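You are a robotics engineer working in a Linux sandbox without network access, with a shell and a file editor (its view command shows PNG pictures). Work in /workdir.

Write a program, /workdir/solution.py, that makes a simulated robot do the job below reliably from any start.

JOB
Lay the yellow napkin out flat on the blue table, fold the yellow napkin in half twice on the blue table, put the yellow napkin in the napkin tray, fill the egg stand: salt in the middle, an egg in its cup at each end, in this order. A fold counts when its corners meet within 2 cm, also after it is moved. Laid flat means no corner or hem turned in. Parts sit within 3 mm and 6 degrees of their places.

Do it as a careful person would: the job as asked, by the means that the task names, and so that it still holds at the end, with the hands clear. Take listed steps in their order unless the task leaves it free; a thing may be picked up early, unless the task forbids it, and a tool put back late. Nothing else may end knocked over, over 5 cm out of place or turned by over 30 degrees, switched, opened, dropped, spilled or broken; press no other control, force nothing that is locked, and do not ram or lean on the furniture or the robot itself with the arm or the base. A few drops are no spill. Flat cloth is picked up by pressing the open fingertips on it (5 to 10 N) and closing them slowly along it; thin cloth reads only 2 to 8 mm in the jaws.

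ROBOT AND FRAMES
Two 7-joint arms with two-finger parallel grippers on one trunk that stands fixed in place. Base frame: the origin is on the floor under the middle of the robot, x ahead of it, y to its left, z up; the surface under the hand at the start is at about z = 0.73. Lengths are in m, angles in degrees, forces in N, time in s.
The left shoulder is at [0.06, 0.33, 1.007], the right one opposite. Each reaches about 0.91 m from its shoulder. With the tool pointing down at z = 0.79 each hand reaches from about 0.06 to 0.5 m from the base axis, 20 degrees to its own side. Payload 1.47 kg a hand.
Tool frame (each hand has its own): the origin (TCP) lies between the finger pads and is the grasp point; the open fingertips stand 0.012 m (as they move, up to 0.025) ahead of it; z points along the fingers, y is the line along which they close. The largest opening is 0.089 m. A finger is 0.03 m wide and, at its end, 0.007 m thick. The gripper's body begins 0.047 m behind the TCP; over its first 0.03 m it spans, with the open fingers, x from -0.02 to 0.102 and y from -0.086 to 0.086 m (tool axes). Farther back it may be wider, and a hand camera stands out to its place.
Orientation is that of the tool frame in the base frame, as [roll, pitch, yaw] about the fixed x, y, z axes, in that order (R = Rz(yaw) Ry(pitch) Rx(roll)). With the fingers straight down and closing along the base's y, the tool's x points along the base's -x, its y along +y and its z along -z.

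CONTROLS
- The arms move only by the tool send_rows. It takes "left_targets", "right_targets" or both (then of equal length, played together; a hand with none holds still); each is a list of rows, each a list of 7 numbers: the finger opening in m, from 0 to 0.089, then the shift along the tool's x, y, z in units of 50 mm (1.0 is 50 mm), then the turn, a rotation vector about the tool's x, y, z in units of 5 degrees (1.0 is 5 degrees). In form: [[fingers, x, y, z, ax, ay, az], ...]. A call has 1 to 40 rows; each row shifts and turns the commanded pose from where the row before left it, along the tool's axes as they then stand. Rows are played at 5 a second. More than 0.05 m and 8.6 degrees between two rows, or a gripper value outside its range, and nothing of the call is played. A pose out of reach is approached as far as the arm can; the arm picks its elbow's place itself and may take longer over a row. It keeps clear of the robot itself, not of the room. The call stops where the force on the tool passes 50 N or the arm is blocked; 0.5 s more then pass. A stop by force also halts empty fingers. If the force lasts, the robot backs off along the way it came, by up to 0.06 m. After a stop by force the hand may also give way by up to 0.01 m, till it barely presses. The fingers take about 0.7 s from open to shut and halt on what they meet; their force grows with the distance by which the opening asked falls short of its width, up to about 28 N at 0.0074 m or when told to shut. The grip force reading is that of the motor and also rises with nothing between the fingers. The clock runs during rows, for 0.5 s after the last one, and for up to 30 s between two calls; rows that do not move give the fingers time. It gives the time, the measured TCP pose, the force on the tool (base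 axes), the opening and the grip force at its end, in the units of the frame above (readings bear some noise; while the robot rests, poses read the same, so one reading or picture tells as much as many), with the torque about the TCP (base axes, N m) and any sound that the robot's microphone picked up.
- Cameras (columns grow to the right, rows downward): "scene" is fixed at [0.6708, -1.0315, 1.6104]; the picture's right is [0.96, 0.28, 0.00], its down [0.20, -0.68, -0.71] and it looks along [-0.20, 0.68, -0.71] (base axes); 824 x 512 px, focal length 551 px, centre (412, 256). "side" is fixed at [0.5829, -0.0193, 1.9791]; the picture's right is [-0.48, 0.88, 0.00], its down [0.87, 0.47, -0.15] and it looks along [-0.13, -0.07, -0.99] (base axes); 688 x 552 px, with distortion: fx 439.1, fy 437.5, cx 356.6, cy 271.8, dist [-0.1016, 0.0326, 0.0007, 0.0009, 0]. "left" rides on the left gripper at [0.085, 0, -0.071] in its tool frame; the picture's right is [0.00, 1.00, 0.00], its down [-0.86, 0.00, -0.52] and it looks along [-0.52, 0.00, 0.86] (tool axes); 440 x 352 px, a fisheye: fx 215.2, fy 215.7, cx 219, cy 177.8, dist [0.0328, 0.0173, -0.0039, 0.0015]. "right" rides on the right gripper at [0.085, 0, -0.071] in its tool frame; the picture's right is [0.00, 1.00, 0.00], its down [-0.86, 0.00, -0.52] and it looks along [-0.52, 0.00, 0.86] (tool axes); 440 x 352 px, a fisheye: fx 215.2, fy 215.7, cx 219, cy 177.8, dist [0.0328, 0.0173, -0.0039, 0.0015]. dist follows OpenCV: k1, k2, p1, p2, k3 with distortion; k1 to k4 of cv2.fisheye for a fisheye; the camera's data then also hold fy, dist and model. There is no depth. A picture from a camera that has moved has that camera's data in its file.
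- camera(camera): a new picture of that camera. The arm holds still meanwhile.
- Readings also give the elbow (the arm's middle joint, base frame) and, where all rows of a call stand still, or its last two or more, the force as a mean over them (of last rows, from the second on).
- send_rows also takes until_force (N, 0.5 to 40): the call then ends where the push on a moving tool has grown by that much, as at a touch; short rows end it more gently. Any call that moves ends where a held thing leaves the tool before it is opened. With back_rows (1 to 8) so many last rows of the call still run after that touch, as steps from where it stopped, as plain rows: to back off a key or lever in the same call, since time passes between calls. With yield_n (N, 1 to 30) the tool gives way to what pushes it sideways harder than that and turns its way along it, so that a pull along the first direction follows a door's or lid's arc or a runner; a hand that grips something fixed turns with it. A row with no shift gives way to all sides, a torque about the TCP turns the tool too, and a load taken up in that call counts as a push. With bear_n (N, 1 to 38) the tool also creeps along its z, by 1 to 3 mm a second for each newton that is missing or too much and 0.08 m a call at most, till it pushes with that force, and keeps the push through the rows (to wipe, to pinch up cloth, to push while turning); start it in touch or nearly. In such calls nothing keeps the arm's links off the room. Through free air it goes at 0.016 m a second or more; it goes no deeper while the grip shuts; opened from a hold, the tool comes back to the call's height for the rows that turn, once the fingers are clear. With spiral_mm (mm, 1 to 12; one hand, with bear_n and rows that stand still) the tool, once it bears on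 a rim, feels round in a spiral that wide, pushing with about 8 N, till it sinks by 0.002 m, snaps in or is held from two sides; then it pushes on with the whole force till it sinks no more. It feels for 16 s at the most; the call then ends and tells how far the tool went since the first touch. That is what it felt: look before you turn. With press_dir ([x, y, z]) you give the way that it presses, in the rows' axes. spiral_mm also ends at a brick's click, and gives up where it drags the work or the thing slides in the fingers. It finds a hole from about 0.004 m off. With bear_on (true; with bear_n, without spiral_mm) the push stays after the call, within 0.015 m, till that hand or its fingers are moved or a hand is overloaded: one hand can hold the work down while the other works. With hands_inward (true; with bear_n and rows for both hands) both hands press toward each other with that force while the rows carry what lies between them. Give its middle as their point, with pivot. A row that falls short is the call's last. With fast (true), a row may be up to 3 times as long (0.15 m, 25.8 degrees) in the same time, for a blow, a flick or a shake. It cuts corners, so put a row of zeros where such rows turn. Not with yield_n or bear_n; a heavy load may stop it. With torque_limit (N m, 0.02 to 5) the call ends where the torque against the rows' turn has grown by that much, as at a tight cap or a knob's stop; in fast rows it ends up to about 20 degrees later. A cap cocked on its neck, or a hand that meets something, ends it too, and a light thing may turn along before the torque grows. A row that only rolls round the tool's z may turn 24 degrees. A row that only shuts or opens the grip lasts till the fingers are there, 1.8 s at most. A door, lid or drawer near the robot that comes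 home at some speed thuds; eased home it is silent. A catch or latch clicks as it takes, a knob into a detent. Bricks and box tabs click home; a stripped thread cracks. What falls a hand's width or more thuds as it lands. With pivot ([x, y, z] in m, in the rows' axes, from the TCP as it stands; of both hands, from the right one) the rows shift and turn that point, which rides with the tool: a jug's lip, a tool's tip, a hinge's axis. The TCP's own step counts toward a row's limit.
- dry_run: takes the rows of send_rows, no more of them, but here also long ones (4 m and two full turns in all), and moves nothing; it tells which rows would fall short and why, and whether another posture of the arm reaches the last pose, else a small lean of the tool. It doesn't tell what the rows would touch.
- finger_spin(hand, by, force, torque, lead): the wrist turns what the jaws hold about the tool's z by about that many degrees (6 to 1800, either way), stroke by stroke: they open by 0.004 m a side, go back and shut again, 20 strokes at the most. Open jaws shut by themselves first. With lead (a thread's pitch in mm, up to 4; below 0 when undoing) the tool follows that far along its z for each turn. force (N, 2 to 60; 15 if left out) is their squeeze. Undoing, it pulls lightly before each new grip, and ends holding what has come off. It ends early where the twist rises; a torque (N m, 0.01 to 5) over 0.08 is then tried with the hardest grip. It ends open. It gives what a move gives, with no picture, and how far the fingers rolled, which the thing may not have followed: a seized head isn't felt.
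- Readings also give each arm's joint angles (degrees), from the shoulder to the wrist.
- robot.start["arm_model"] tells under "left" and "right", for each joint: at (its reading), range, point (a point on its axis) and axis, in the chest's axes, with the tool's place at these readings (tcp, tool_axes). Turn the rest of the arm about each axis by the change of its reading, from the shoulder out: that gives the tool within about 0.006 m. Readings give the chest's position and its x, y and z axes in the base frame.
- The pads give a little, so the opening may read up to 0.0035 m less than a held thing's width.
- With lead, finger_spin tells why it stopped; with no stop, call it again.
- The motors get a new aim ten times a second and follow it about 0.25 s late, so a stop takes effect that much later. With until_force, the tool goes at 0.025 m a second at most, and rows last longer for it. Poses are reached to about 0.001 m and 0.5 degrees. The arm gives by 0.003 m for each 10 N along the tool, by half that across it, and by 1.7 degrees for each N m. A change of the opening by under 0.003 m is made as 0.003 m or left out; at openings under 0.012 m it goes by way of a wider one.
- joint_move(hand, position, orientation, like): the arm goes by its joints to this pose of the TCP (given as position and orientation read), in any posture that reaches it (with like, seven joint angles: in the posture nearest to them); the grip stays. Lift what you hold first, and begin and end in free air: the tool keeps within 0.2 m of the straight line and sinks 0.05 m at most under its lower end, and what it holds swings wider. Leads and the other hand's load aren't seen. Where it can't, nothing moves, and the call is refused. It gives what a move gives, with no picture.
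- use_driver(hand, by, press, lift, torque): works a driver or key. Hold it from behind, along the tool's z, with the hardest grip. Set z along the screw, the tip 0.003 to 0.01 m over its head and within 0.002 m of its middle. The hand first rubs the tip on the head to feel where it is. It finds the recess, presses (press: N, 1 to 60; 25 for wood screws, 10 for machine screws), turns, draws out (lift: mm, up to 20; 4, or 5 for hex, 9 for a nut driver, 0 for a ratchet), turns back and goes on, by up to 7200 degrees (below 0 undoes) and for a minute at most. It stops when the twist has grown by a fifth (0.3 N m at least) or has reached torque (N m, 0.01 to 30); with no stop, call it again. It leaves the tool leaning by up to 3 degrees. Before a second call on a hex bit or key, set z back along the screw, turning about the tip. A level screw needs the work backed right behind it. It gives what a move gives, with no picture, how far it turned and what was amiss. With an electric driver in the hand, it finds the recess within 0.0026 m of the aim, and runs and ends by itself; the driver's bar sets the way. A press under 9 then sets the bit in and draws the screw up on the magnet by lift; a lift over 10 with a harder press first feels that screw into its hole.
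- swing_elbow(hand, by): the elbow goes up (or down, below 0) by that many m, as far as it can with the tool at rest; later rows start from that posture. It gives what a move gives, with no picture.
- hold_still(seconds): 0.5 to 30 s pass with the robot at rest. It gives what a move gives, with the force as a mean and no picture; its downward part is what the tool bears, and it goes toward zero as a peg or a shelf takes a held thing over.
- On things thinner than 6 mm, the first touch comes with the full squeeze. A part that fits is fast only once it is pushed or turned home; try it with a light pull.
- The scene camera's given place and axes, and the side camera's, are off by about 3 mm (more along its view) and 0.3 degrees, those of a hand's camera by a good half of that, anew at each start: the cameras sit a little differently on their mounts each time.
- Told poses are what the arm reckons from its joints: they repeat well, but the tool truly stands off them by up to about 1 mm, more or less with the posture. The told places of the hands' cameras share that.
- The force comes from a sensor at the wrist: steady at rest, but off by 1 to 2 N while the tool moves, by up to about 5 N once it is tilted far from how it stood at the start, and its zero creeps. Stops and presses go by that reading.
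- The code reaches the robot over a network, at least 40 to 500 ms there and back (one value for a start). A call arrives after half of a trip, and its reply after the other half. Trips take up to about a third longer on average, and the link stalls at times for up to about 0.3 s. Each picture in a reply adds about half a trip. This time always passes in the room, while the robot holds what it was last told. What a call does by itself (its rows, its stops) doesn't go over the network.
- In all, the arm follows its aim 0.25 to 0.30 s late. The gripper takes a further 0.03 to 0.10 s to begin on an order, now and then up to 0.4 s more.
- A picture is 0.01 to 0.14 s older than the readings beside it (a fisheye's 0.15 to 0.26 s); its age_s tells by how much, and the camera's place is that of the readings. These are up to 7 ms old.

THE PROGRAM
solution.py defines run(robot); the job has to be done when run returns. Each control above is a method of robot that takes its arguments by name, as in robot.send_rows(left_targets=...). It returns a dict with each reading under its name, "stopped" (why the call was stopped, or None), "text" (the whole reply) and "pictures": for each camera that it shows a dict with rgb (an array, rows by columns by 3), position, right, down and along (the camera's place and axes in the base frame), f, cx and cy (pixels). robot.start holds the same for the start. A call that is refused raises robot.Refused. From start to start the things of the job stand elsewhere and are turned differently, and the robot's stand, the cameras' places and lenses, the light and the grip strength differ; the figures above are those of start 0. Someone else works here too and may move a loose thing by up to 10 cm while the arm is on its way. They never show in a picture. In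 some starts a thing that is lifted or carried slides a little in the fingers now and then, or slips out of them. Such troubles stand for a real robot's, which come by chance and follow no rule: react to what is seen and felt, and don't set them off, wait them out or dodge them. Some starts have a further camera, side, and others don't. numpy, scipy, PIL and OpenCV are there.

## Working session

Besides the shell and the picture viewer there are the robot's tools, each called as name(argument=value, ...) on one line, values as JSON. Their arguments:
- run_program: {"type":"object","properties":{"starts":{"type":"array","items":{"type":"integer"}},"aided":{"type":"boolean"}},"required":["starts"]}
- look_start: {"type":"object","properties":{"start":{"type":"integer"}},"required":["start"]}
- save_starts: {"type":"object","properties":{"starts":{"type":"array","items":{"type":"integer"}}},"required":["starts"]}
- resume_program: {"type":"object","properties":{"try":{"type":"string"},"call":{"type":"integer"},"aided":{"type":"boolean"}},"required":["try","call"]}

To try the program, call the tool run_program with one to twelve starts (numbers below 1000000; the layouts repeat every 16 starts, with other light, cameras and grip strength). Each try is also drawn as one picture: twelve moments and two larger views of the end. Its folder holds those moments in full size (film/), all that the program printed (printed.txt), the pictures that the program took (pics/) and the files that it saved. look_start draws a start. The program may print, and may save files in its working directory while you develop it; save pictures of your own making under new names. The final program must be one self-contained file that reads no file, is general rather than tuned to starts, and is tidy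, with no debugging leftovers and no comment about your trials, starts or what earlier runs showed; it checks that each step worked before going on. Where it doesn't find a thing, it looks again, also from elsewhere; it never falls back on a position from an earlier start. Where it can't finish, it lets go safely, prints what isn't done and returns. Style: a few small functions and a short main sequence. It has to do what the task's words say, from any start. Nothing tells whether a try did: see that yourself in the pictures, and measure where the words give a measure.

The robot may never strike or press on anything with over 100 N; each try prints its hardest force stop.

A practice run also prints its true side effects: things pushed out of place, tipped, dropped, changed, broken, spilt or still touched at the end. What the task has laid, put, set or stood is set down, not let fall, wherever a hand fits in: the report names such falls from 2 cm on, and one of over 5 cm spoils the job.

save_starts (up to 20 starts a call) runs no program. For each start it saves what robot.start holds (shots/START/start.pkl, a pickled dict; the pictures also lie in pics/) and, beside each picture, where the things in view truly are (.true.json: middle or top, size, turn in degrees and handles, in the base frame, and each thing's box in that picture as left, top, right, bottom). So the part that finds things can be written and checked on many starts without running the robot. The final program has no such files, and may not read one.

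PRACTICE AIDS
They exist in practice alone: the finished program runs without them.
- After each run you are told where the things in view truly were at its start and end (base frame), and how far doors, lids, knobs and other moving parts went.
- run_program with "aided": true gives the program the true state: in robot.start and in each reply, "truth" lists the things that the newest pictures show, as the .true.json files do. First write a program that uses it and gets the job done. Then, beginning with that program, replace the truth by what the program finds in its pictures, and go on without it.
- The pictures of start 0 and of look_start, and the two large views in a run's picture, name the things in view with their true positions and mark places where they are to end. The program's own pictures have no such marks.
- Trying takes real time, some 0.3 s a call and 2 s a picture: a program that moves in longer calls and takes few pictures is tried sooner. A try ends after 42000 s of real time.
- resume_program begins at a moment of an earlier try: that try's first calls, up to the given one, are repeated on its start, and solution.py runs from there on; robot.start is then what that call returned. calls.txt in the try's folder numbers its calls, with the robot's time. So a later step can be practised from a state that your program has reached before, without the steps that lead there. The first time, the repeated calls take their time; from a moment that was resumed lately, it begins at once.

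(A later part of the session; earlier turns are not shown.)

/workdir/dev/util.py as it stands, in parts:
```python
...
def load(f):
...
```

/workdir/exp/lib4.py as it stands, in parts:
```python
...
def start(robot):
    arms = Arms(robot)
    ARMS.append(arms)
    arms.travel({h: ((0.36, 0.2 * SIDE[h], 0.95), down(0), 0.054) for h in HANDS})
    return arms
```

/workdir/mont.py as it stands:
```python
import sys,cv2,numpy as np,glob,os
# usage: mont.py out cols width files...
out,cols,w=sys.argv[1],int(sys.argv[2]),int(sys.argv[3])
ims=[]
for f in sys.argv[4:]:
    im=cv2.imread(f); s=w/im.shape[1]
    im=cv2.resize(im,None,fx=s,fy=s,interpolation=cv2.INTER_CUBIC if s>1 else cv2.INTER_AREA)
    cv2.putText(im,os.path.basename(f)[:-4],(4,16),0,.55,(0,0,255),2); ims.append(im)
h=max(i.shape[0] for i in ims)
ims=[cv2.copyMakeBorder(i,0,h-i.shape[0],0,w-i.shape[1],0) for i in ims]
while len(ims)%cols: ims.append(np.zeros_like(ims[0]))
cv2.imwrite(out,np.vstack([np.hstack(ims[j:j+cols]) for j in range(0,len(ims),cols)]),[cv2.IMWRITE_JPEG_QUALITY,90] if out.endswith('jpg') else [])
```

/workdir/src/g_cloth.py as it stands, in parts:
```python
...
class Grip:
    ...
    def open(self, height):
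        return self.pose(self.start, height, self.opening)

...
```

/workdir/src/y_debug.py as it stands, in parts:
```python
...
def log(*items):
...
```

```bash
cd /workdir && python3 - <<'E'
import pickle,glob
f=sorted(glob.glob('shots/*/start.pkl'))[0]
s=pickle.load(open(f,'rb'))
print(f, s.keys())
import json
print(json.dumps(s['arm_model'],indent=0,default=lambda a:a.tolist()).replace('\n',' ')[:3500])
print(s['text'][:1500])
E
ls dev exp
```

```text
shots/0/start.pkl dict_keys(['stopped', 'text', 'time', 'left_position', 'left_orientation', 'left_force', 'left_torque', 'left_width', 'left_grasp_force', 'left_joint angles', 'left_elbow', 'right_position', 'right_orientation', 'right_force', 'right_torque', 'right_width', 'right_grasp_force', 'right_joint angles', 'right_elbow', 'chest position', 'chest axes', 'pictures', 'arm_model'])
{ "left": { "at": [ 32.68, -8.58, 7.55, 109.67, 1.13, 78.89, -140.11 ], "range": [ [ -175.0, 175.0 ], [ -116.0, 118.0 ], [ -175.0, 175.0 ], [ -3.0, 181.0 ], [ -175.0, 175.0 ], [ -95.0, 178.0 ], [ -175.0, 175.0 ] ], "point": [ [ 0.06, 0.33, 0.0 ], [ 0.06, 0.33, 0.0 ], [ 0.0232, 0.3536, 0.2897 ], [ 0.0628, 0.32, 0.2975 ], [ 0.331, 0.0936, 0.3072 ], [ 0.331, 0.0936, 0.3072 ], [ 0.3892, 0.0449, 0.2101 ] ], "axis": [ [ 0.0, 0.0, -1.0 ], [ 0.5399, 0.8417, 0.0 ], [ 0.1256, -0.0805, -0.9888 ], [ 0.6446, 0.7643, 0.0196 ], [ -0.7524, 0.6296, 0.1936 ], [ 0.6418, 0.7669, 0.0002 ], [ 0.0006, -0.0008, 1.0 ] ], "slides": [ false, false, false, false, false, false, false ], "tcp": [ 0.3892, 0.045, 0.0603 ], "tool_axes": [ [ -1.0, 0.0006, 0.0006 ], [ 0.0006, 1.0, 0.0008 ], [ -0.0006, 0.0008, -1.0 ] ] }, "right": { "at": [ 58.19, -42.79, -32.82, 127.27, -21.63, 90.51, -147.43 ], "range": [ [ -175.0, 175.0 ], [ -116.0, 118.0 ], [ -175.0, 175.0 ], [ -3.0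, 181.0 ], [ -175.0, 175.0 ], [ -95.0, 178.0 ], [ -175.0, 175.0 ] ], "point": [ [ 0.06, -0.33, 0.0 ], [ 0.06, -0.33, 0.0 ], [ -0.0449, -0.4991, 0.215 ], [ -0.0037, -0.4866, 0.245 ], [ 0.2995, -0.3263, 0.3204 ], [ 0.2995, -0.3263, 0.3204 ], [ 0.3636, -0.2853, 0.2235 ] ], "axis": [ [ 0.0, 0.0, 1.0 ], [ -0.8498, 0.5271, 0.0 ], [ -0.3581, -0.5773, 0.7339 ], [ -0.5045, 0.781, 0.3682 ], [ 0.8421, 0.5393, 0.0099 ], [ -0.5393, 0.8421, -0.0005 ], [ 0.0011, 0.0001, -1.0 ] ], "slides": [ false, false, false, false, false, false, false ], "tcp": [ 0.3638, -0.2853, 0.0737 ], "tool_axes": [ [ -1.0, -0.0012, -0.0011 ], [ -0.0012, 1.0, 0.0001 ], [ 0.0011, 0.0001, -1.0 ] ] } }
time: 0.0
left_position: [0.3893, 0.0448, 1.0674]
left_orientation: [180.0, 0.0, 179.9]
left_force: [0.0, 0.0, 0.0]
left_torque: [0.0, 0.0, 0.0]
left_width: 0.0888
left_grasp_force: 0.0
left_joint angles: [32.7, -8.6, 7.5, 109.7, 1.1, 78.9, -140.1]
left_elbow: [0.0629, 0.3201, 1.304]
right_position: [0.3637, -0.2852, 1.0806]
right_orientation: [-180.0, 0.1, 180.0]
right_force: [0.0, 0.0, 0.0]
right_torque: [0.0, 0.0, 0.0]
right_width: 0.0888
right_grasp_force: 0.1
right_joint angles: [58.2, -42.8, -32.8, 127.3, -21.6, 90.5, -147.4]
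right_elbow: [-0.0039, -0.4869, 1.2519]
chest position: [-0.0, -0.0, 1.007]
chest axes: [[1.0, -0.0004, 0.0], [0.0004, 1.0, 0.0], [0.0, 0.0, 1.0]]
dev:
aim2.py
corner_cf.py
corner_data.py
corner_est.py
corner_fit.py
curls.py
ears.py
f1.py
f2.py
fake.py
folds.py
fsheet.py
half.py
history.py
naps.py
opens.py
pairs.py
pick.py
render.py
rp
show.sh
stages.py
synth.py
t84.py
t85.py
t_above.py
t_bar.py
t_c2.py
t_clear.py
t_corner.py
t_edges.py
t_fake.py
t_fit.py
t_flow.py
t_front.py
t_nap.py
t_paint.py
t_quad.py
t_replay.py
t_room.py
t_sits.py
t_stand.py
t_things.py
t_top.py
t_tow.py
t_wide.py
tabs.py
tows.py
util.py
z_napkin.py
z_stand.py
zoom1.py

exp:
base.py
e1.py
e15.py
e18.py
e2.py
e21.py
e22.py
e24.py
e25.py
e26.py
e27.py
e28.py
e30.py
e31.py
e32.py
e33.py
e36.py
e38.py
e39.py
e41.py
e42.py
e43.py
e44.py
e45.py
e46.py
e47.py
e49.py
e50.py
f_cloth_old.py
lib2.py
lib3.py
lib4.py
lib5.py
lib6.py
lib7.py
lib8.py
```

```bash
cd /workdir && ls runs/054_start117/film runs/054_start117/pics | tr '\n' ' ' | cut -c1-3000; echo; cat runs/054_start117/printed.txt; cat dev/fake.py | head -80
```

```text
runs/054_start117/film: 00_0s.png 01_41s.png 02_81s.png 03_115s.png 04_172s.png 05_220s.png 06_273s.png 07_306s.png 08_334s.png 09_387s.png 10_482s.png 11_520s.png  runs/054_start117/pics: 000_left.json 000_left.png 000_right.json 000_right.png 000_scene.json 000_scene.png 000_side.json 000_side.png 002_left.json 002_left.png 004_left.json 004_left.png 005_right.json 005_right.png 008_left.json 008_left.png 010_left.json 010_left.png 013_left.json 013_left.png 015_left.json 015_left.png 026_left.json 026_left.png 029_left.json 029_left.png 031_left.json 031_left.png 042_left.json 042_left.png 045_right.json 045_right.png 046_scene.json 046_scene.png 048_right.json 048_right.png 051_right.json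 051_right.png 053_right.json 053_right.png 056_right.json 056_right.png 057_scene.json 057_scene.png 076_right.json 076_right.png 077_scene.json 077_scene.png 094_right.json 094_right.png 095_scene.json 095_scene.png 112_right.json 112_right.png 113_scene.json 113_scene.png 125_right.json 125_right.png 126_scene.json 126_scene.png 141_right.json 141_right.png 142_scene.json 142_scene.png 145_scene.json 145_scene.png 152_scene.json 152_scene.png 155_scene.json 155_scene.png 162_scene.json 162_scene.png 164_right.json 164_right.png 165_scene.json 165_scene.png 168_left.json 168_left.png 169_right.json 169_right.png 170_scene.json 170_scene.png 177_scene.json 177_scene.png 180_left.json 180_left.png 181_right.json 181_right.png 182_scene.json 182_scene.png 186_scene.json 186_scene.png 187_left.json 187_left.png 188_right.json 188_right.png 190_right.json 190_right.png 191_scene.json 191_scene.png 199_scene.json 199_scene.png 201_right.json 201_right.png 202_scene.json 202_scene.png 210_scene.json 210_scene.png 212_right.json 212_right.png 213_scene.json 213_scene.png 215_scene.json 215_scene.png 217_left.json 217_left.png 221_scene.json 221_scene.png 223_left.json 223_left.png 224_right.json 224_right.png 226_scene.json 226_scene.png 228_left.json 228_left.png 229_right.json 229_right.png 230_scene.json 230_scene.png 234_scene.json 234_scene.png 235_left.json 235_left.png 236_right.json 236_right.png 238_right.json 238_right.png 240_right.json 240_right.png 242_right.json 242_right.png 244_right.json 244_right.png 246_right.json 246_right.png 247_scene.json 247_scene.png 251_left.json 251_left.png 253_left.json 253_left.png 255_left.json 255_left.png 257_left.json 257_left.png 266_left.json 266_left.png 268_left.json 268_left.png 271_left.json 271_left.png 273_left.json 273_left.png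 282_left.json 282_left.png 284_left.json 284_left.png 286_left.json 286_left.png 288_left.json 288_left.png 297_left.json 297_left.png 299_left.json 299_left.png 301_left.json 301_left.png 303_left.json 303_left.png 312_left.json 312_left.png 314_left.json 314_left.png 323_left.json 323_left.png 325_left.json 325_left.png 327_left.json 327_left.png 329_left.json 329_left.png 338_left.json 338_left.png 339_scene.json 339_scene.png 

The napkin is not done: the napkin is not in view
"""kinematic stand-in for syntax checks; napkin views come from a list of pictures"""
import numpy as np,pickle,sys
from scipy.spatial.transform import Rotation as R
from util import truth,load
class Fake:
    class Refused(Exception): pass
    def __init__(s,i,pics=None):
        s.start=pickle.load(open(f'/workdir/shots/{i}/start.pkl','rb')); s.start['truth']=truth(i); s.r=dict(s.start); s.pics=pics or []
    def play(s,k,r):
        n=0; f=3 if k.get('fast') else 1
        for h in('left','right'):
            rows=k.get(h+'_targets')
            if not rows: continue
            assert len(rows)<=40; n=len(rows)
            p=np.array(r[h+'_position']); A=R.from_euler('xyz',r[h+'_orientation'],degrees=True)
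            for w in rows:
                assert np.linalg.norm(w[1:4])<=f*1.0001 and np.linalg.norm(w[4:])*5<=f*8.6 and 0<=w[0]<=.089,w
                p=p+A.apply(np.array(w[1:4])*.05); A=A*R.from_rotvec(np.array(w[4:])*5,degrees=True)
            r[h+'_position']=p.tolist(); r[h+'_orientation']=A.as_euler('xyz',degrees=True).tolist(); r[h+'_width']=max(.002,w[0])
        r['time']+=.2*n+.6
    def send_rows(s,**k):
        s.play(k,s.r); return dict(s.r)
    def joint_move(s,**k): return dict(s.r)
    def dry_run(s,**k):
        s.play(dict(k,fast=True),dict(s.r)); return dict(text='every row is in reach')
    def camera(s,camera):
        s.r['time']+=.4
        napkin=camera=='right' and s.pics and abs(s.r['right_position'][2]-1.079)<.003
        r=dict(s.r); r['pictures']={camera:s.pics.pop(0) if napkin else dict(s.start['pictures'][camera])}; return r
```

View /workdir/runs/054_start117/pics/202_scene.png

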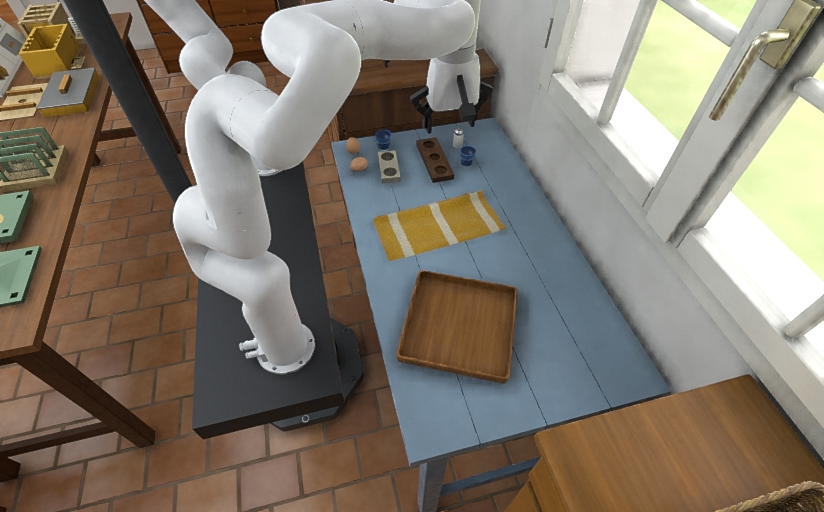

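```bash
cd /workdir && python3 mont.py v/m.jpg 2 800 runs/054_start117/pics/215_scene.png runs/054_start117/pics/221_scene.png runs/054_start117/pics/226_scene.png runs/054_start117/pics/230_scene.png; cat runs/054_start117/pics/230_scene.json
```

```text
{"position": [0.1992, -0.877, 1.6604], "right": [0.9684, -0.2495, 0.0], "down": [-0.1921, -0.7458, -0.6379], "along": [0.1592, 0.6177, -0.7701], "f": 459.5, "cx": 412.0, "cy": 256.0, "age_s": 0.066}
```

View /workdir/v/m.jpg

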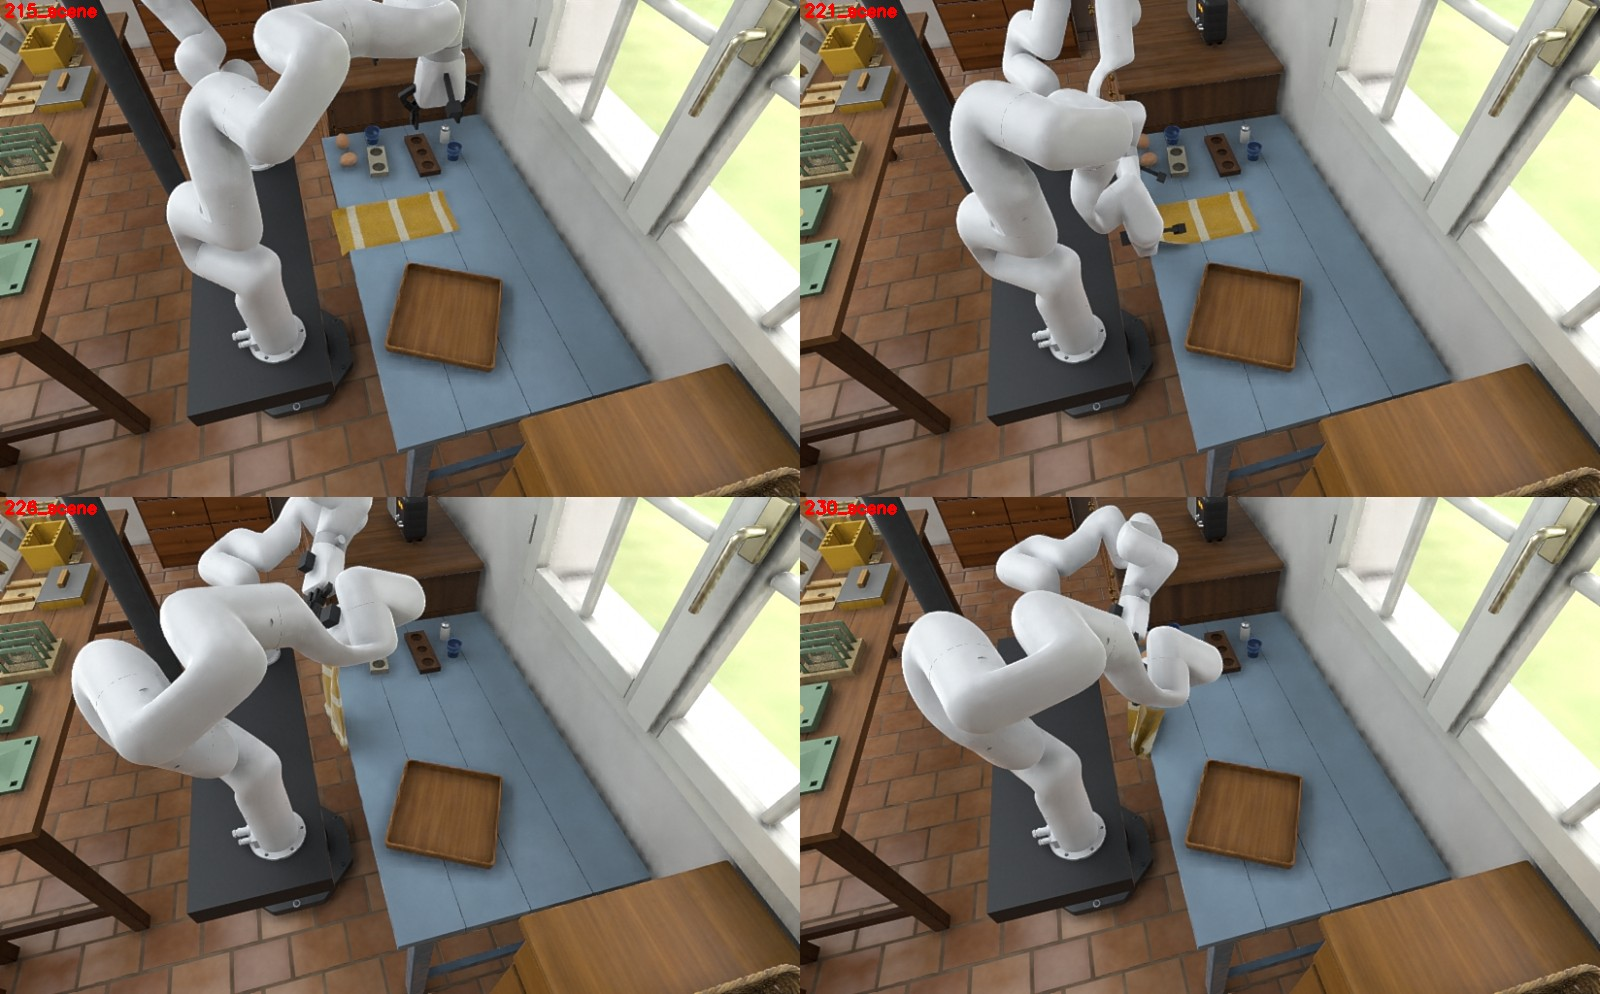

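```bash
cd /workdir && cat dev/pairs.py | head -50; python3 dev/pairs.py runs/054_* 2>&1 | cut -c1-220
```

```text
"""gaps (held minus lower corner of fold 1; u toward crease 1, v inward along the hem, z) through the later steps"""
import sys,re,ast,numpy as np
def own(l): return np.array(ast.literal_eval(re.search(r'own=(\[\[.*?\]\])',l).group(1)))*1000
def unit(v): return v/np.linalg.norm(v)
T=[]
for d in sys.argv[1:]:
    L=[l for l in open(d+'/log.txt').read().split('\n')]
    rel=[i for i,l in enumerate(L) if 'TRUTH released' in l]
    if len(rel)<2: continue
    get=lambda key,a,b: own(L[max(i for i in range(a,b) if 'TRUTH '+key in L[i])])
    H=get('hung',0,rel[0]); R1=own(L[rel[0]])
    held=np.argsort(-H[:,2])[:2]; low=np.argsort(-H[:,2])[2:]
    B,C=sorted(held,key=lambda k:-R1[k,1]); A,D=sorted(low,key=lambda k:-R1[k,1])
    def gaps(P,u,vl,vr): 
        f=lambda g,v:[g[:2]@u,g[:2]@v,g[2]]
        return f(P[B]-P[A],vl)+f(P[C]-P[D],vr)
    v=unit((R1[C]+R1[D]-R1[A]-R1[B])[:2]); row=gaps(R1,np.array([-v[1],v[0]]),v,-v)
    P=get('before',rel[0],rel[1]); row+=gaps(P,np.array([0,-1.]),np.array([-1.,0]),np.array([1.,0]))
    P=get('look',rel[0],rel[1]); row+=gaps(P,np.array([0,-1.]),np.array([1.,0]),np.array([1.,0]))
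    P=own(L[rel[1]]); row+=gaps(P,np.array([0,-1.]),np.array([1.,0]),np.array([1.,0]))
    f=(P[C]+P[D]-P[A]-P[B])/2; row+=[-f[1],f[0],f[2]]
    import scipy.spatial as sp
    row+=[sp.distance.pdist(P).max()]
    T.append(row); name=d[5:8]+'_'+d.split('start')[1].rjust(3)
    show=lambda r:' '.join(('|| ' if k%6==0 else '| ')+'%3.0f %3.0f %3.0f'%tuple(r[k:k+3]) for k in range(0,27,3))+' = %2.0f'%r[27]
    print(name,show(row))
print('mean   ',show(np.mean(T,0))); print('sd     ',show(np.std(T,0)))
print('        || fold 1: L | R            || at the edge: L | R       || look 2: L | R            || fold 2: L | R            || top-low')
054_114 ||   2  -5   9 |   4   4  -1 ||   2  -4   4 |   2  -2  14 || -22  -4 -23 |  -5   1   5 ||  -9   5  -3 |   0   0   1 ||  -2  -2  10 = 13
054_115 ||   7   6   2 |  14  -2   2 ||   7   7   2 |   1   0   2 ||  -1  12  -1 |   2  -2   5 ||   0  11   0 |   5   0   3 || -24   2   2 = 28
054_116 ||  -1   1   0 |   7  -1   3 ||  -1   0   0 |   8  -6   7 || -15  20   6 |   2  11   0 || -15  21   2 |   5   3   5 ||   3 -13   2 = 26
054_117 ||   6 -11   5 |  12  -2   1 ||   0  -9   6 |  12  -3   9 || -32  63 106 |   1   6  -7 || -10 -72  80 | -103  58  36 ||  86 -101  14 = 216
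054_118 ||   5   1   1 |   5   9   0 || 327  51 -11 | 324 -40   0 || 315  23 -15 | 328  22  -4 || 316  25 -14 | 330  26  -1 ||  -7  -8  -6 = 332
054_120 ||  -1  -0   0 |  10  -4  -4 ||  -1   0   1 |   6   1   3 ||  -9   4   3 |   2   8  -1 ||  -9   4   2 |   5   1   1 || -11   6   4 = 20
054_121 ||  -0  -6   1 |   6  10 -12 ||  -3  -7   2 |  14   4  10 || -23  15   3 |  10 -11  -4 || -21  19   3 |  16  -9 -12 ||  -2   7   6 = 32
054_122 ||  11  10   6 | -16 -15  -4 ||  12   9   4 | -18 -13  -6 || 121  85  -8 | -19   4 -30 || 130  86  -2 | -13  25 -13 || -42 -12   6 = 156
054_124 ||  -0   2   1 |   8  -2   2 ||  -3   4   1 |  10  -3   9 || -10   5   2 |   0   1   1 || -10   7   0 |   3   0   4 ||  -8  -2   2 = 14
054_126 ||  -2   1  -1 |   2  -4   0 ||  -3   1  -1 |  -4  -8   2 ||  -5   8  -1 |  -2  -4   2 ||  -4   7   3 |   4  -1   6 ||   6  -8   2 = 16
054_127 ||   5   4   1 |   9  -1  -2 ||   6   4   2 |   9  -2   2 ||  -3   2   0 |  -2   3   2 ||  -2   3   0 |   2   1   1 ||  -2  -2   2 =  5
mean    ||   3   0   2 |   6  -1  -1 ||  31   5   1 |  33  -7   5 ||  29  21   7 |  29   4  -3 ||  33  11   6 |  23   9   3 ||  -0 -12   4 = 78
sd      ||   4   6   3 |   8   7   4 ||  94  15   4 |  92  11   5 ||  99  26  33 |  95   8   9 ||  98  34  24 | 102  19  12 ||  30  29   5 = 103
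        || fold 1: L | R            || at the edge: L | R       || look 2: L | R            || fold 2: L | R            || top-low
```

```bash
cd /workdir && for s in 112 114 115 116 117 118 120 121 122 124 126 127; do echo "=== $s"; grep -E "HALF|QUARTER|SMOOTH|UNFOLD|BAR |FOLD out|IN TRAY" runs/054_start$s/log.txt | awk '{k=$2; if(k=="HALF"||k=="QUARTER") printf "%s:%s=%s ", $1,k,$3; else printf "%d:%s ", $1, substr(k,1,2)} END {print ""}'; done
```

```text
=== 112
88:BA 127:BA 160:BA 192:SM 263:BA 298:BA 317:BA 347:SM 415:FO 445.6:HALF=0.009 478:FO 495:FO 516:FO 535:FO 553.1:QUARTER=0.144 
=== 114
94:BA 129:BA 164:SM 200:BA 231:SM 254:FO 284.6:HALF=0.008 317:FO 356.2:QUARTER=0.012 367:IN 386:IN 418:IN 
=== 115
88:BA 117:BA 157:FO 185.6:HALF=0.005 219:FO 238:FO 252:FO 291.1:QUARTER=0.026 298:BA 326:UN 326:BA 356:BA 376:BA 404:SM 428:FO 457.6:HALF=0.009 490:FO 530.4:QUARTER=0.019 541:IN 560:IN 594:IN 608:IN 
=== 116
82:BA 112:BA 141:BA 174:BA 188:BA 218:BA 268:SM 299:FO 325.1:HALF=0.009 353:FO 386.2:QUARTER=0.009 396:IN 413:IN 438:IN 
=== 117
81:BA 114:BA 141:BA 171:BA 189:BA 217:SM 249:FO 275.5:HALF=0.009 305:FO 
=== 118
127:BA 161:BA 193:BA 226:SM 265:FO 296.7:HALF=0.015 296.7:QUARTER=0.171 296:BA 333:UN 333:BA 368:BA 399:SM 402:BA 438:FO 469.3:HALF=0.006 503:FO 543.0:QUARTER=0.010 554:IN 580:IN 609:IN 
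=== 120
63:BA 96:BA 126:BA 153:SM 174:FO 203.0:HALF=0.010 233:FO 268.9:QUARTER=0.014 275:BA 308:UN 308:BA 340:BA 363:BA 396:FO 424.1:HALF=0.010 459:FO 495.1:QUARTER=0.009 505:IN 523:IN 549:IN 
=== 121
63:BA 93:BA 124:BA 155:BA 186:SM 224:FO 253.8:HALF=0.009 286:FO 324.0:QUARTER=0.017 331:BA 360:UN 360:BA 389:BA 413:BA 445:SM 464:BA 512:FO 542.7:HALF=0.016 542.7:QUARTER=0.179 
=== 122
40:BA 71:BA 105:BA 137:SM 177:BA 206:SM 240:BA 269:SM 305:BA 335:BA 356:BA 387:SM 461:FO 492.6:HALF=0.009 525:FO 563.9:QUARTER=0.040 
=== 124
86:BA 114:BA 140:SM 157:BA 176:SM 196:FO 224.6:HALF=0.011 254:FO 287.7:QUARTER=0.012 298:IN 316:IN 342:IN 
=== 126
84:BA 123:BA 157:BA 189:SM 243:BA 280:FO 310.6:HALF=0.011 344:FO 383.5:QUARTER=0.008 395:IN 421:IN 450:IN 467:IN 
=== 127
97:BA 133:BA 166:BA 198:BA 230:SM 285:FO 316.0:HALF=0.008 352:FO 391.0:QUARTER=0.009 402:IN 428:IN 457:IN 
```

```bash
cd /workdir && cat > dev/smooth.py <<'E'
import sys,re,ast,numpy as np
def own(l): return np.array(ast.literal_eval(re.search(r'own=(\[\[.*?\]\])',l).group(1)))*1000
for d in sys.argv[1:]:
    L=open(d+'/log.txt').read().split('\n')
    for i,l in enumerate(L):
        if ' SMOOTH ' in l:
            v0=[x for x in L[:i] if ' view ' in x][-1]; v1=[x for x in L[i:] if ' view ' in x][0]
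            bl=lambda x:re.findall(r'\[[^\[\]]*\]',x)[1]
            j=L.index(v1); seg=L[i:j]
            r=[own(x) for x in seg if 'TRUTH rough' in x]; s=[own(x) for x in seg if 'TRUTH smooth' in x]
            out=[]
            for a,b in zip(r,s):
                k=np.argmax(np.linalg.norm(b-a,axis=1)); u=a[k,:2]-a[:,:2].mean(0); u/=np.linalg.norm(u)
                out.append('[x%d y%d out%+d z%d>%d rest%d]'%(a[k,0],a[k,1],(b-a)[k,:2]@u,a[k,2]-730,b[k,2]-730,np.sort(np.linalg.norm(b-a,axis=1))[-2]))
            print(d[-3:],l.split()[0],bl(v0).replace('.0',''),'->',bl(v1).replace('.0',''),*out,'cannot',sum('CANNOT' in x for x in seg))
E
python3 dev/smooth.py runs/054_*
```

```text
112 192.9 [9, 25, 11, 9] -> [4, 26, 9, 5] [x298 y-349 out+36 z1>1 rest24] [x612 y-57 out+6 z1>1 rest45] [x652 y-94 out+0 z1>1 rest1] [x329 y-81 out+8 z1>1 rest0] cannot 0
112 347.4 [29, 1, 14, 10] -> [6, 3, 5, 2] [x331 y-333 out+50 z26>22 rest25] [x610 y-58 out+21 z8>5 rest9] [x624 y-41 out+3 z5>5 rest49] cannot 0
114 164.4 [8, 3, 22, 1] -> [5, 2, 24, 2] [x342 y-183 out+33 z1>1 rest30] [x642 y59 out-3 z23>3 rest0] cannot 1
114 231.4 [4, 12, 21, 3] -> [3, 7, 5, 4] [x651 y59 out+55 z5>20 rest34] cannot 0
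115 404.8 [2, 5, 12, 4] -> [3, 1, 6, 3] [x673 y-27 out+38 z1>2 rest31] cannot 0
116 268.9 [10, 1, 10, 5] -> [11, 0, 4, 3] [x757 y51 out+19 z1>1 rest12] cannot 0
117 217.1 [13, 6, 13, 2] -> [4, 5, 11, 4] [x314 y-171 out+41 z1>1 rest37] [x658 y55 out+51 z8>4 rest48] cannot 0
118 226.8 [6, 8, 7, 2] -> [5, 2, 1, 3] [x717 y-278 out+33 z1>1 rest25] [x777 y34 out+33 z1>1 rest26] cannot 0
118 399.8 [1, 7, 1, 13] -> [1, 8, 0, 13] cannot 0
120 153.2 [4, 7, 1, 11] -> [5, 7, 1, 2] [x312 y127 out+33 z1>1 rest29] cannot 0
121 186.7 [12, 8, 3, 0] -> [5, 2, 3, 8] [x353 y-210 out+43 z1>1 rest37] cannot 1
121 445.6 [0, 6, 11, 2] -> [1, 8, 5, 3] [x699 y-224 out+29 z12>14 rest19] cannot 0
122 137.0 [1, 14, 2, 16] -> [2, 4, 0, 14] [x419 y-342 out+59 z18>12 rest55] [x699 y-358 out+0 z11>11 rest0] cannot 0
122 206.4 [0, 6, 8, 14] -> [7, 1, 17, 5] [x711 y-336 out+32 z4>1 rest21] [x414 y-348 out-51 z12>12 rest50] cannot 0
122 269.7 [3, 17, 2, 8] -> [2, 18, 3, 4] [x723 y-13 out+1 z1>1 rest31] [x425 y-33 out+7 z8>1 rest0] cannot 0
122 387.7 [11, 9, 10, 2] -> [6, 5, 14, 3] [x419 y-50 out+30 z1>1 rest27] [x423 y-360 out+23 z1>1 rest23] [x406 y-377 out-1 z1>1 rest5] cannot 0
124 140.1 [10, 6, 1, 7] -> [7, 1, 1, 12] [x446 y-162 out+35 z1>1 rest31] cannot 0
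124 176.8 [2, 3, 4, 10] -> [2, 3, 4, 10] cannot 0
126 189.4 [9, 11, 10, 1] -> [3, 11, 1, 3] [x390 y134 out+40 z1>-12 rest38] [x674 y-164 out+0 z6>5 rest23] [x657 y-181 out+2 z5>1 rest1] cannot 0
127 230.2 [12, 6, 8, 5] -> [11, 1, 1, 3] [x399 y61 out+0 z4>4 rest28] [x704 y35 out+12 z1>1 rest8] cannot 0
```

```bash
cd /workdir && for s in 116 121 127; do echo "=== $s"; grep -v "changed by as much" runs/054_start$s/log.txt | awk '/FOLD out 0.045/{f=1} f{print} /QUARTER/{if(f) exit}' | grep -v -E "quad|joints|opened|unmoved" | cut -c1-200; done; python3 dev/pairs.py runs/048_* runs/052_* 2>&1 | cut -c1-220
```

```text
=== 116
 353.7 FOLD out 0.045 {'left': 48, 'right': 55} [0.4015, -0.111] span 0.088
 353.7 TRUTH before apart 332 own=[[0.724, -0.028, 0.737], [0.724, -0.029, 0.737], [0.398, -0.017, 0.716], [0.392, -0.025, 0.723]] top=0.746 open=0.49
 363.2 under [-0.2, 0.8, -0.2] [-0.4, 0.2, 0.0]
 367.2 TRUTH shut apart 323 own=[[0.724, -0.027, 0.737], [0.724, -0.029, 0.736], [0.402, -0.033, 0.766], [0.411, -0.035, 0.766]] top=0.767 open=0.48
 367.2 shut [0.1, -4.2, 0.2] [-0.3, 5.0, 0.0]
 368.5 lift [0.5, -3.5, -0.1] [-0.4, 4.4, -0.2]
 372.3 TRUTH hung apart 343 own=[[0.432, -0.042, 0.741], [0.417, -0.035, 0.751], [0.396, -0.033, 1.082], [0.404, -0.035, 1.074]] top=1.082 open=0.08
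 372.3 hung [0.6, -2.5, 0.1] [0.4, 3.0, 0.5]
 378.2 corners [0.462, -0.0465] [0.4627, -0.1952] expected [[0.4515, -0.03], [0.4515, -0.177]]
 378.2 TRUTH look apart 127 own=[[0.482, -0.033, 0.737], [0.462, -0.048, 0.731], [0.534, -0.035, 0.826], [0.545, -0.037, 0.826]] top=0.826 open=0.27
 380.3 tips [[0.4683, -0.0869, 0.7457], [0.4688, -0.1668, 0.746]] [0.0019, 0.0024]
 380.3 forces [0.8, -2.3, 0.1] [-0.2, 2.9, -0.2] [-0.04, 0.07, -0.03] [0.02, -0.01, -0.06] [0.0002, 0.0006, -0.0003] [0.0002, 0.0007, -0.0001]
 383.6 TRUTH released apart 26 own=[[0.482, -0.031, 0.733], [0.461, -0.046, 0.731], [0.457, -0.039, 0.731], [0.46, -0.044, 0.736]] top=0.759 open=0.26
 386.2 view 23 0.266 [0.166, 0.17, 0.167, 0.177] [6.0, 9.0, 3.0, 2.0] own=[[0.482, -0.031, 0.733], [0.461, -0.046, 0.731], [0.457, -0.039, 0.731], [0.46, -0.044, 0.736]] top=0.759 open=0.26
 386.2 QUARTER 0.009 [0.1656, 0.1705, 0.1672, 0.1775] [0.0063, 0.0088, 0.0034, 0.0023]
=== 121
 286.4 FOLD out 0.045 {'left': 48, 'right': 55} [0.2995, -0.0635] span 0.087
 286.4 TRUTH before apart 321 own=[[0.62, 0.022, 0.743], [0.613, 0.019, 0.741], [0.301, 0.025, 0.706], [0.305, 0.011, 0.716]] top=0.745 open=0.49
 296.9 under [-1.5, -0.3, -0.4] [-0.4, -0.1, -0.5]
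 301.1 TRUTH shut apart 303 own=[[0.62, 0.022, 0.743], [0.613, 0.019, 0.741], [0.329, 0.007, 0.763], [0.318, 0.0, 0.756]] top=0.765 open=0.48
 301.1 shut [-1.9, -6.1, -0.2] [0.1, 5.5, -0.3]
 302.8 lift [-1.9, -6.1, -0.8] [0.2, 5.6, -0.3]
 307.5 TRUTH hung apart 322 own=[[0.363, 0.014, 0.747], [0.307, -0.001, 0.739], [0.311, 0.01, 1.058], [0.301, 0.0, 1.061]] top=1.074 open=0.1
 307.5 hung [-3.0, -2.3, 0.1] [-0.3, 2.0, -0.4]
 313.8 corners [0.3709, 0.0355] [0.3463, -0.1266] expected [[0.3495, 0.0171], [0.3495, -0.129]]
 313.8 TRUTH look apart 131 own=[[0.378, 0.039, 0.734], [0.363, 0.016, 0.731], [0.459, 0.009, 0.82], [0.448, -0.001, 0.816]] top=0.824 open=0.28
 316.8 tips [[0.3714, -0.0058, 0.746], [0.3606, -0.0838, 0.7472]] [0.002, 0.0066]
 316.8 forces [-2.5, -3.6, -0.2] [0.7, 3.2, -0.5] [-0.04, -0.15, 0.16] [0.21, -0.07, -0.03] [0.0002, 0.0001, -0.0] [0.0005, 0.0005, 0.0012]
 320.5 TRUTH released apart 32 own=[[0.378, 0.039, 0.734], [0.359, 0.018, 0.731], [0.38, 0.038, 0.745], [0.371, 0.022, 0.733]] top=0.764 open=0.26
 324.0 view 18 0.268 [0.179, 0.168, 0.167, 0.171] [17.0, 3.0, 2.0, 5.0] own=[[0.378, 0.039, 0.734], [0.359, 0.018, 0.731], [0.38, 0.038, 0.745], [0.371, 0.022, 0.733]] top=0.764 open=0.26
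 324.0 QUARTER 0.017 [0.1785, 0.1679, 0.1667, 0.1713] [0.0172, 0.0028, 0.0016, 0.0054]
=== 127
 352.5 FOLD out 0.045 {'left': 48, 'right': 55} [0.3515, -0.1225] span 0.087
 352.5 TRUTH before apart 328 own=[[0.67, -0.042, 0.735], [0.347, -0.04, 0.711], [0.349, -0.031, 0.709], [0.674, -0.036, 0.733]] top=0.745 open=0.5
 363.3 under [0.7, 0.2, 0.1] [0.9, 0.3, -0.3]
 367.4 TRUTH shut apart 322 own=[[0.67, -0.042, 0.735], [0.354, -0.046, 0.768], [0.354, -0.047, 0.766], [0.674, -0.036, 0.733]] top=0.768 open=0.48
 367.4 shut [0.4, -6.2, 0.5] [1.1, 6.6, -0.4]
 369.5 lift [0.5, -6.6, 0.6] [1.4, 6.8, -0.8]
 374.0 TRUTH hung apart 335 own=[[0.385, -0.07, 0.746], [0.352, -0.047, 1.077], [0.349, -0.049, 1.078], [0.383, -0.071, 0.75]] top=1.079 open=0.09
 374.0 hung [0.5, -3.3, 0.6] [0.7, 3.3, -0.9]
 380.4 corners [0.4292, -0.0303] [0.4244, -0.1954] expected [[0.4015, -0.042], [0.4015, -0.188]]
 380.4 TRUTH look apart 112 own=[[0.433, -0.028, 0.731], [0.486, -0.046, 0.827], [0.483, -0.048, 0.825], [0.431, -0.031, 0.731]] top=0.827 open=0.26
 383.6 tips [[0.4345, -0.0716, 0.7465], [0.4322, -0.1502, 0.7463]] [0.002, 0.0023]
 383.6 forces [0.8, -4.5, 0.6] [1.3, 4.8, -0.7] [-0.1, 0.16, -0.13] [0.05, 0.12, 0.05] [0.0004, -0.0, 0.0004] [0.0005, 0.0001, 0.0002]
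 387.3 TRUTH released apart 5 own=[[0.433, -0.028, 0.731], [0.43, -0.028, 0.733], [0.429, -0.026, 0.732], [0.43, -0.03, 0.731]] top=0.754 open=0.26
 391.0 view 19 0.252 [0.158, 0.17, 0.164, 0.174] [9.0, 2.0, 4.0, 5.0] own=[[0.433, -0.028, 0.731], [0.43, -0.028, 0.733], [0.429, -0.026, 0.732], [0.43, -0.03, 0.731]] top=0.754 open=0.26
 391.0 QUARTER 0.009 [0.1577, 0.17, 0.1636, 0.1744] [0.0092, 0.0018, 0.0045, 0.0047]
048_ 80 ||   4   1  14 |   3   9  11 ||   4   0  13 |   4   6  15 ||  -9   3 -14 |   2   9  -1 ||  -7   4 -11 |   2   4   3 ||   8   7   6 = 19
048_ 81 ||   4  12  13 |   2  -6   8 ||   4  13  14 |   3  -7   1 ||  -6  14 -10 |  -2  -3   3 ||  -6  11  -7 |  -1   1   3 || -16  19  -1 = 32
048_ 82 ||   2  -0   1 |  -2   9   6 ||   1  -1   1 |  -3   7  16 ||   2  -3  -1 |  -6  11   6 ||   2  -2   0 |  -8   5   9 ||  14   4   4 = 19
048_ 83 ||   1  -3   1 |   9  17  -3 ||   2  -2   1 |   9  17  -1 ||  -8  14  -8 |  11  12 -10 ||  -5  15  -4 |   9  16   2 ||  17   6   0 = 28
048_ 86 ||   1   7   1 |   1  -8   4 ||   1   6   1 |   5 -10  13 ||  -2  26   4 |   5  11  -5 ||  -1  24   0 |   3   8  11 || -11   9  10 = 31
048_ 89 ||  -3  -3   6 |   5  15  -4 ||  -2  -3   4 |   7  15   9 ||  -6  -1  -3 |   2  13  -7 ||  -5  -1  -1 |   3  11   1 ||  -9   7   8 = 18
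048_ 91 || -10  -3   4 |   5  -1  10 ||  -9  -4   5 |  -1  -9  16 || -11  -4  -1 | -10  10  -1 ||  -9  -3  -1 |  -6   2   8 ||  -2   4   8 = 15
048_ 95 || -13  18   8 |   2   1  10 || -12  18   9 |   2  -1  15 || -16   7  -5 |   1  -2  -1 || -15   8  -5 |   1   1   6 || -15   8   6 = 26
052_100 ||   4  -6   0 |   1  15   1 ||   4  -7   0 |   3  13  13 ||  -1  -1   0 |   1  18 -17 ||  -3   0   0 |   8  23   1 ||  -6   6   0 = 24
052_101 ||  -2 -11   0 |  -1   9   3 ||  -3 -10  -2 |  -1  -1  11 ||  -6   3   6 |  -8   7   7 ||  -6   3   5 |  -8   7   8 || -14  -5   6 = 24
052_103 ||  -5   3   9 |   8   2   1 ||  -4   3   8 |   8  -4  11 || -12   6  -1 |  -3   3   3 ||  -9   7   0 |   2   2   1 || -20  -2   0 = 25
052_108 ||   3  -4   4 |   3  10   1 ||   2  -2   5 |   5   3  13 ||  -6   0 -10 |  -1  13   2 ||  -5   3   2 |   0  11   2 || -18   1  -2 = 22
052_109 ||  12  -7   6 |   9   8   6 ||  12  -6   5 |   8   0  13 ||  -3  -4 -10 |   0   7   0 ||  -1  -2  -2 |   5   7   6 || -10   0   1 = 14
052_110 ||   5  -7   3 |   6  12  14 ||   6  -6   2 |   7  -5  22 ||  -9   0  -4 |  11  15  -7 ||  -8   1  -2 |   8  15  13 || -11   6   6 = 21
052_111 ||  10  -3   0 |  12   3  -5 ||   9  -4   1 |  16  -2  11 ||  -5  -2  -8 |  12  -3  -8 ||  -4   0   0 |  10   1   1 || -10  -0   6 = 18
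052_ 96 ||   5  13  -5 |  22   6   2 ||   6  13  -4 |  22   5   6 ||  12   4   7 |  16   2 -12 ||  13   3   1 |  22   5   5 || -12   6   2 = 29
052_ 98 ||   6   2   1 |  11   3  -5 ||   6   2   1 |  11   7   6 ||  -5   7   1 |  16   1 -12 ||  -5   7   0 |  23   3  -2 ||  -8   5   5 = 24
052_ 99 ||   4  -6   3 |  12   1   1 ||   5  -6   1 |   5   1   3 ||  -4  -4  -2 |   1   2   0 ||  -5  -2   0 |   4   1   2 ||  -8  -8   3 = 17
mean    ||   1   0   4 |   6   6   3 ||   2   0   4 |   6   2  11 ||  -5   4  -3 |   3   7  -3 ||  -4   4  -1 |   4   7   4 ||  -7   4   4 = 23
sd      ||   6   8   5 |   6   7   6 ||   6   8   5 |   6   8   6 ||   6   8   6 |   8   6   7 ||   6   7   3 |   8   6   4 ||  10   6   3 =  5
        || fold 1: L | R            || at the edge: L | R       || look 2: L | R            || fold 2: L | R            || top-low
```

```bash
cd /workdir && ls runs/054_start{116,121,127,124}/{peek,close,shot}* | tr '\n' ' '; python3 mont.py v/m.jpg 3 600 runs/054_start116/peek_*lift.png runs/054_start121/peek_*lift.png runs/054_start127/peek_*lift.png runs/054_start116/close* runs/054_start121/close* runs/054_start127/close*
```

```text
runs/054_start116/close_24.png runs/054_start116/peek_20_lift.png runs/054_start116/shot_15_afterleft.png runs/054_start116/shot_16_afterright.png runs/054_start116/shot_21_afterleft.png runs/054_start116/shot_22_afterright.png runs/054_start121/close_19.png runs/054_start121/peek_15_lift.png runs/054_start121/shot_10_afterleft.png runs/054_start121/shot_11_afterright.png runs/054_start121/shot_16_afterleft.png runs/054_start121/shot_17_afterright.png runs/054_start121/shot_27_afterleft.png runs/054_start121/shot_28_afterright.png runs/054_start124/close_20.png runs/054_start124/peek_16_lift.png runs/054_start124/shot_11_afterleft.png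 runs/054_start124/shot_12_afterright.png runs/054_start124/shot_17_afterleft.png runs/054_start124/shot_18_afterright.png runs/054_start127/close_20.png runs/054_start127/peek_16_lift.png runs/054_start127/shot_11_afterleft.png runs/054_start127/shot_12_afterright.png runs/054_start127/shot_17_afterleft.png runs/054_start127/shot_18_afterright.png 
```

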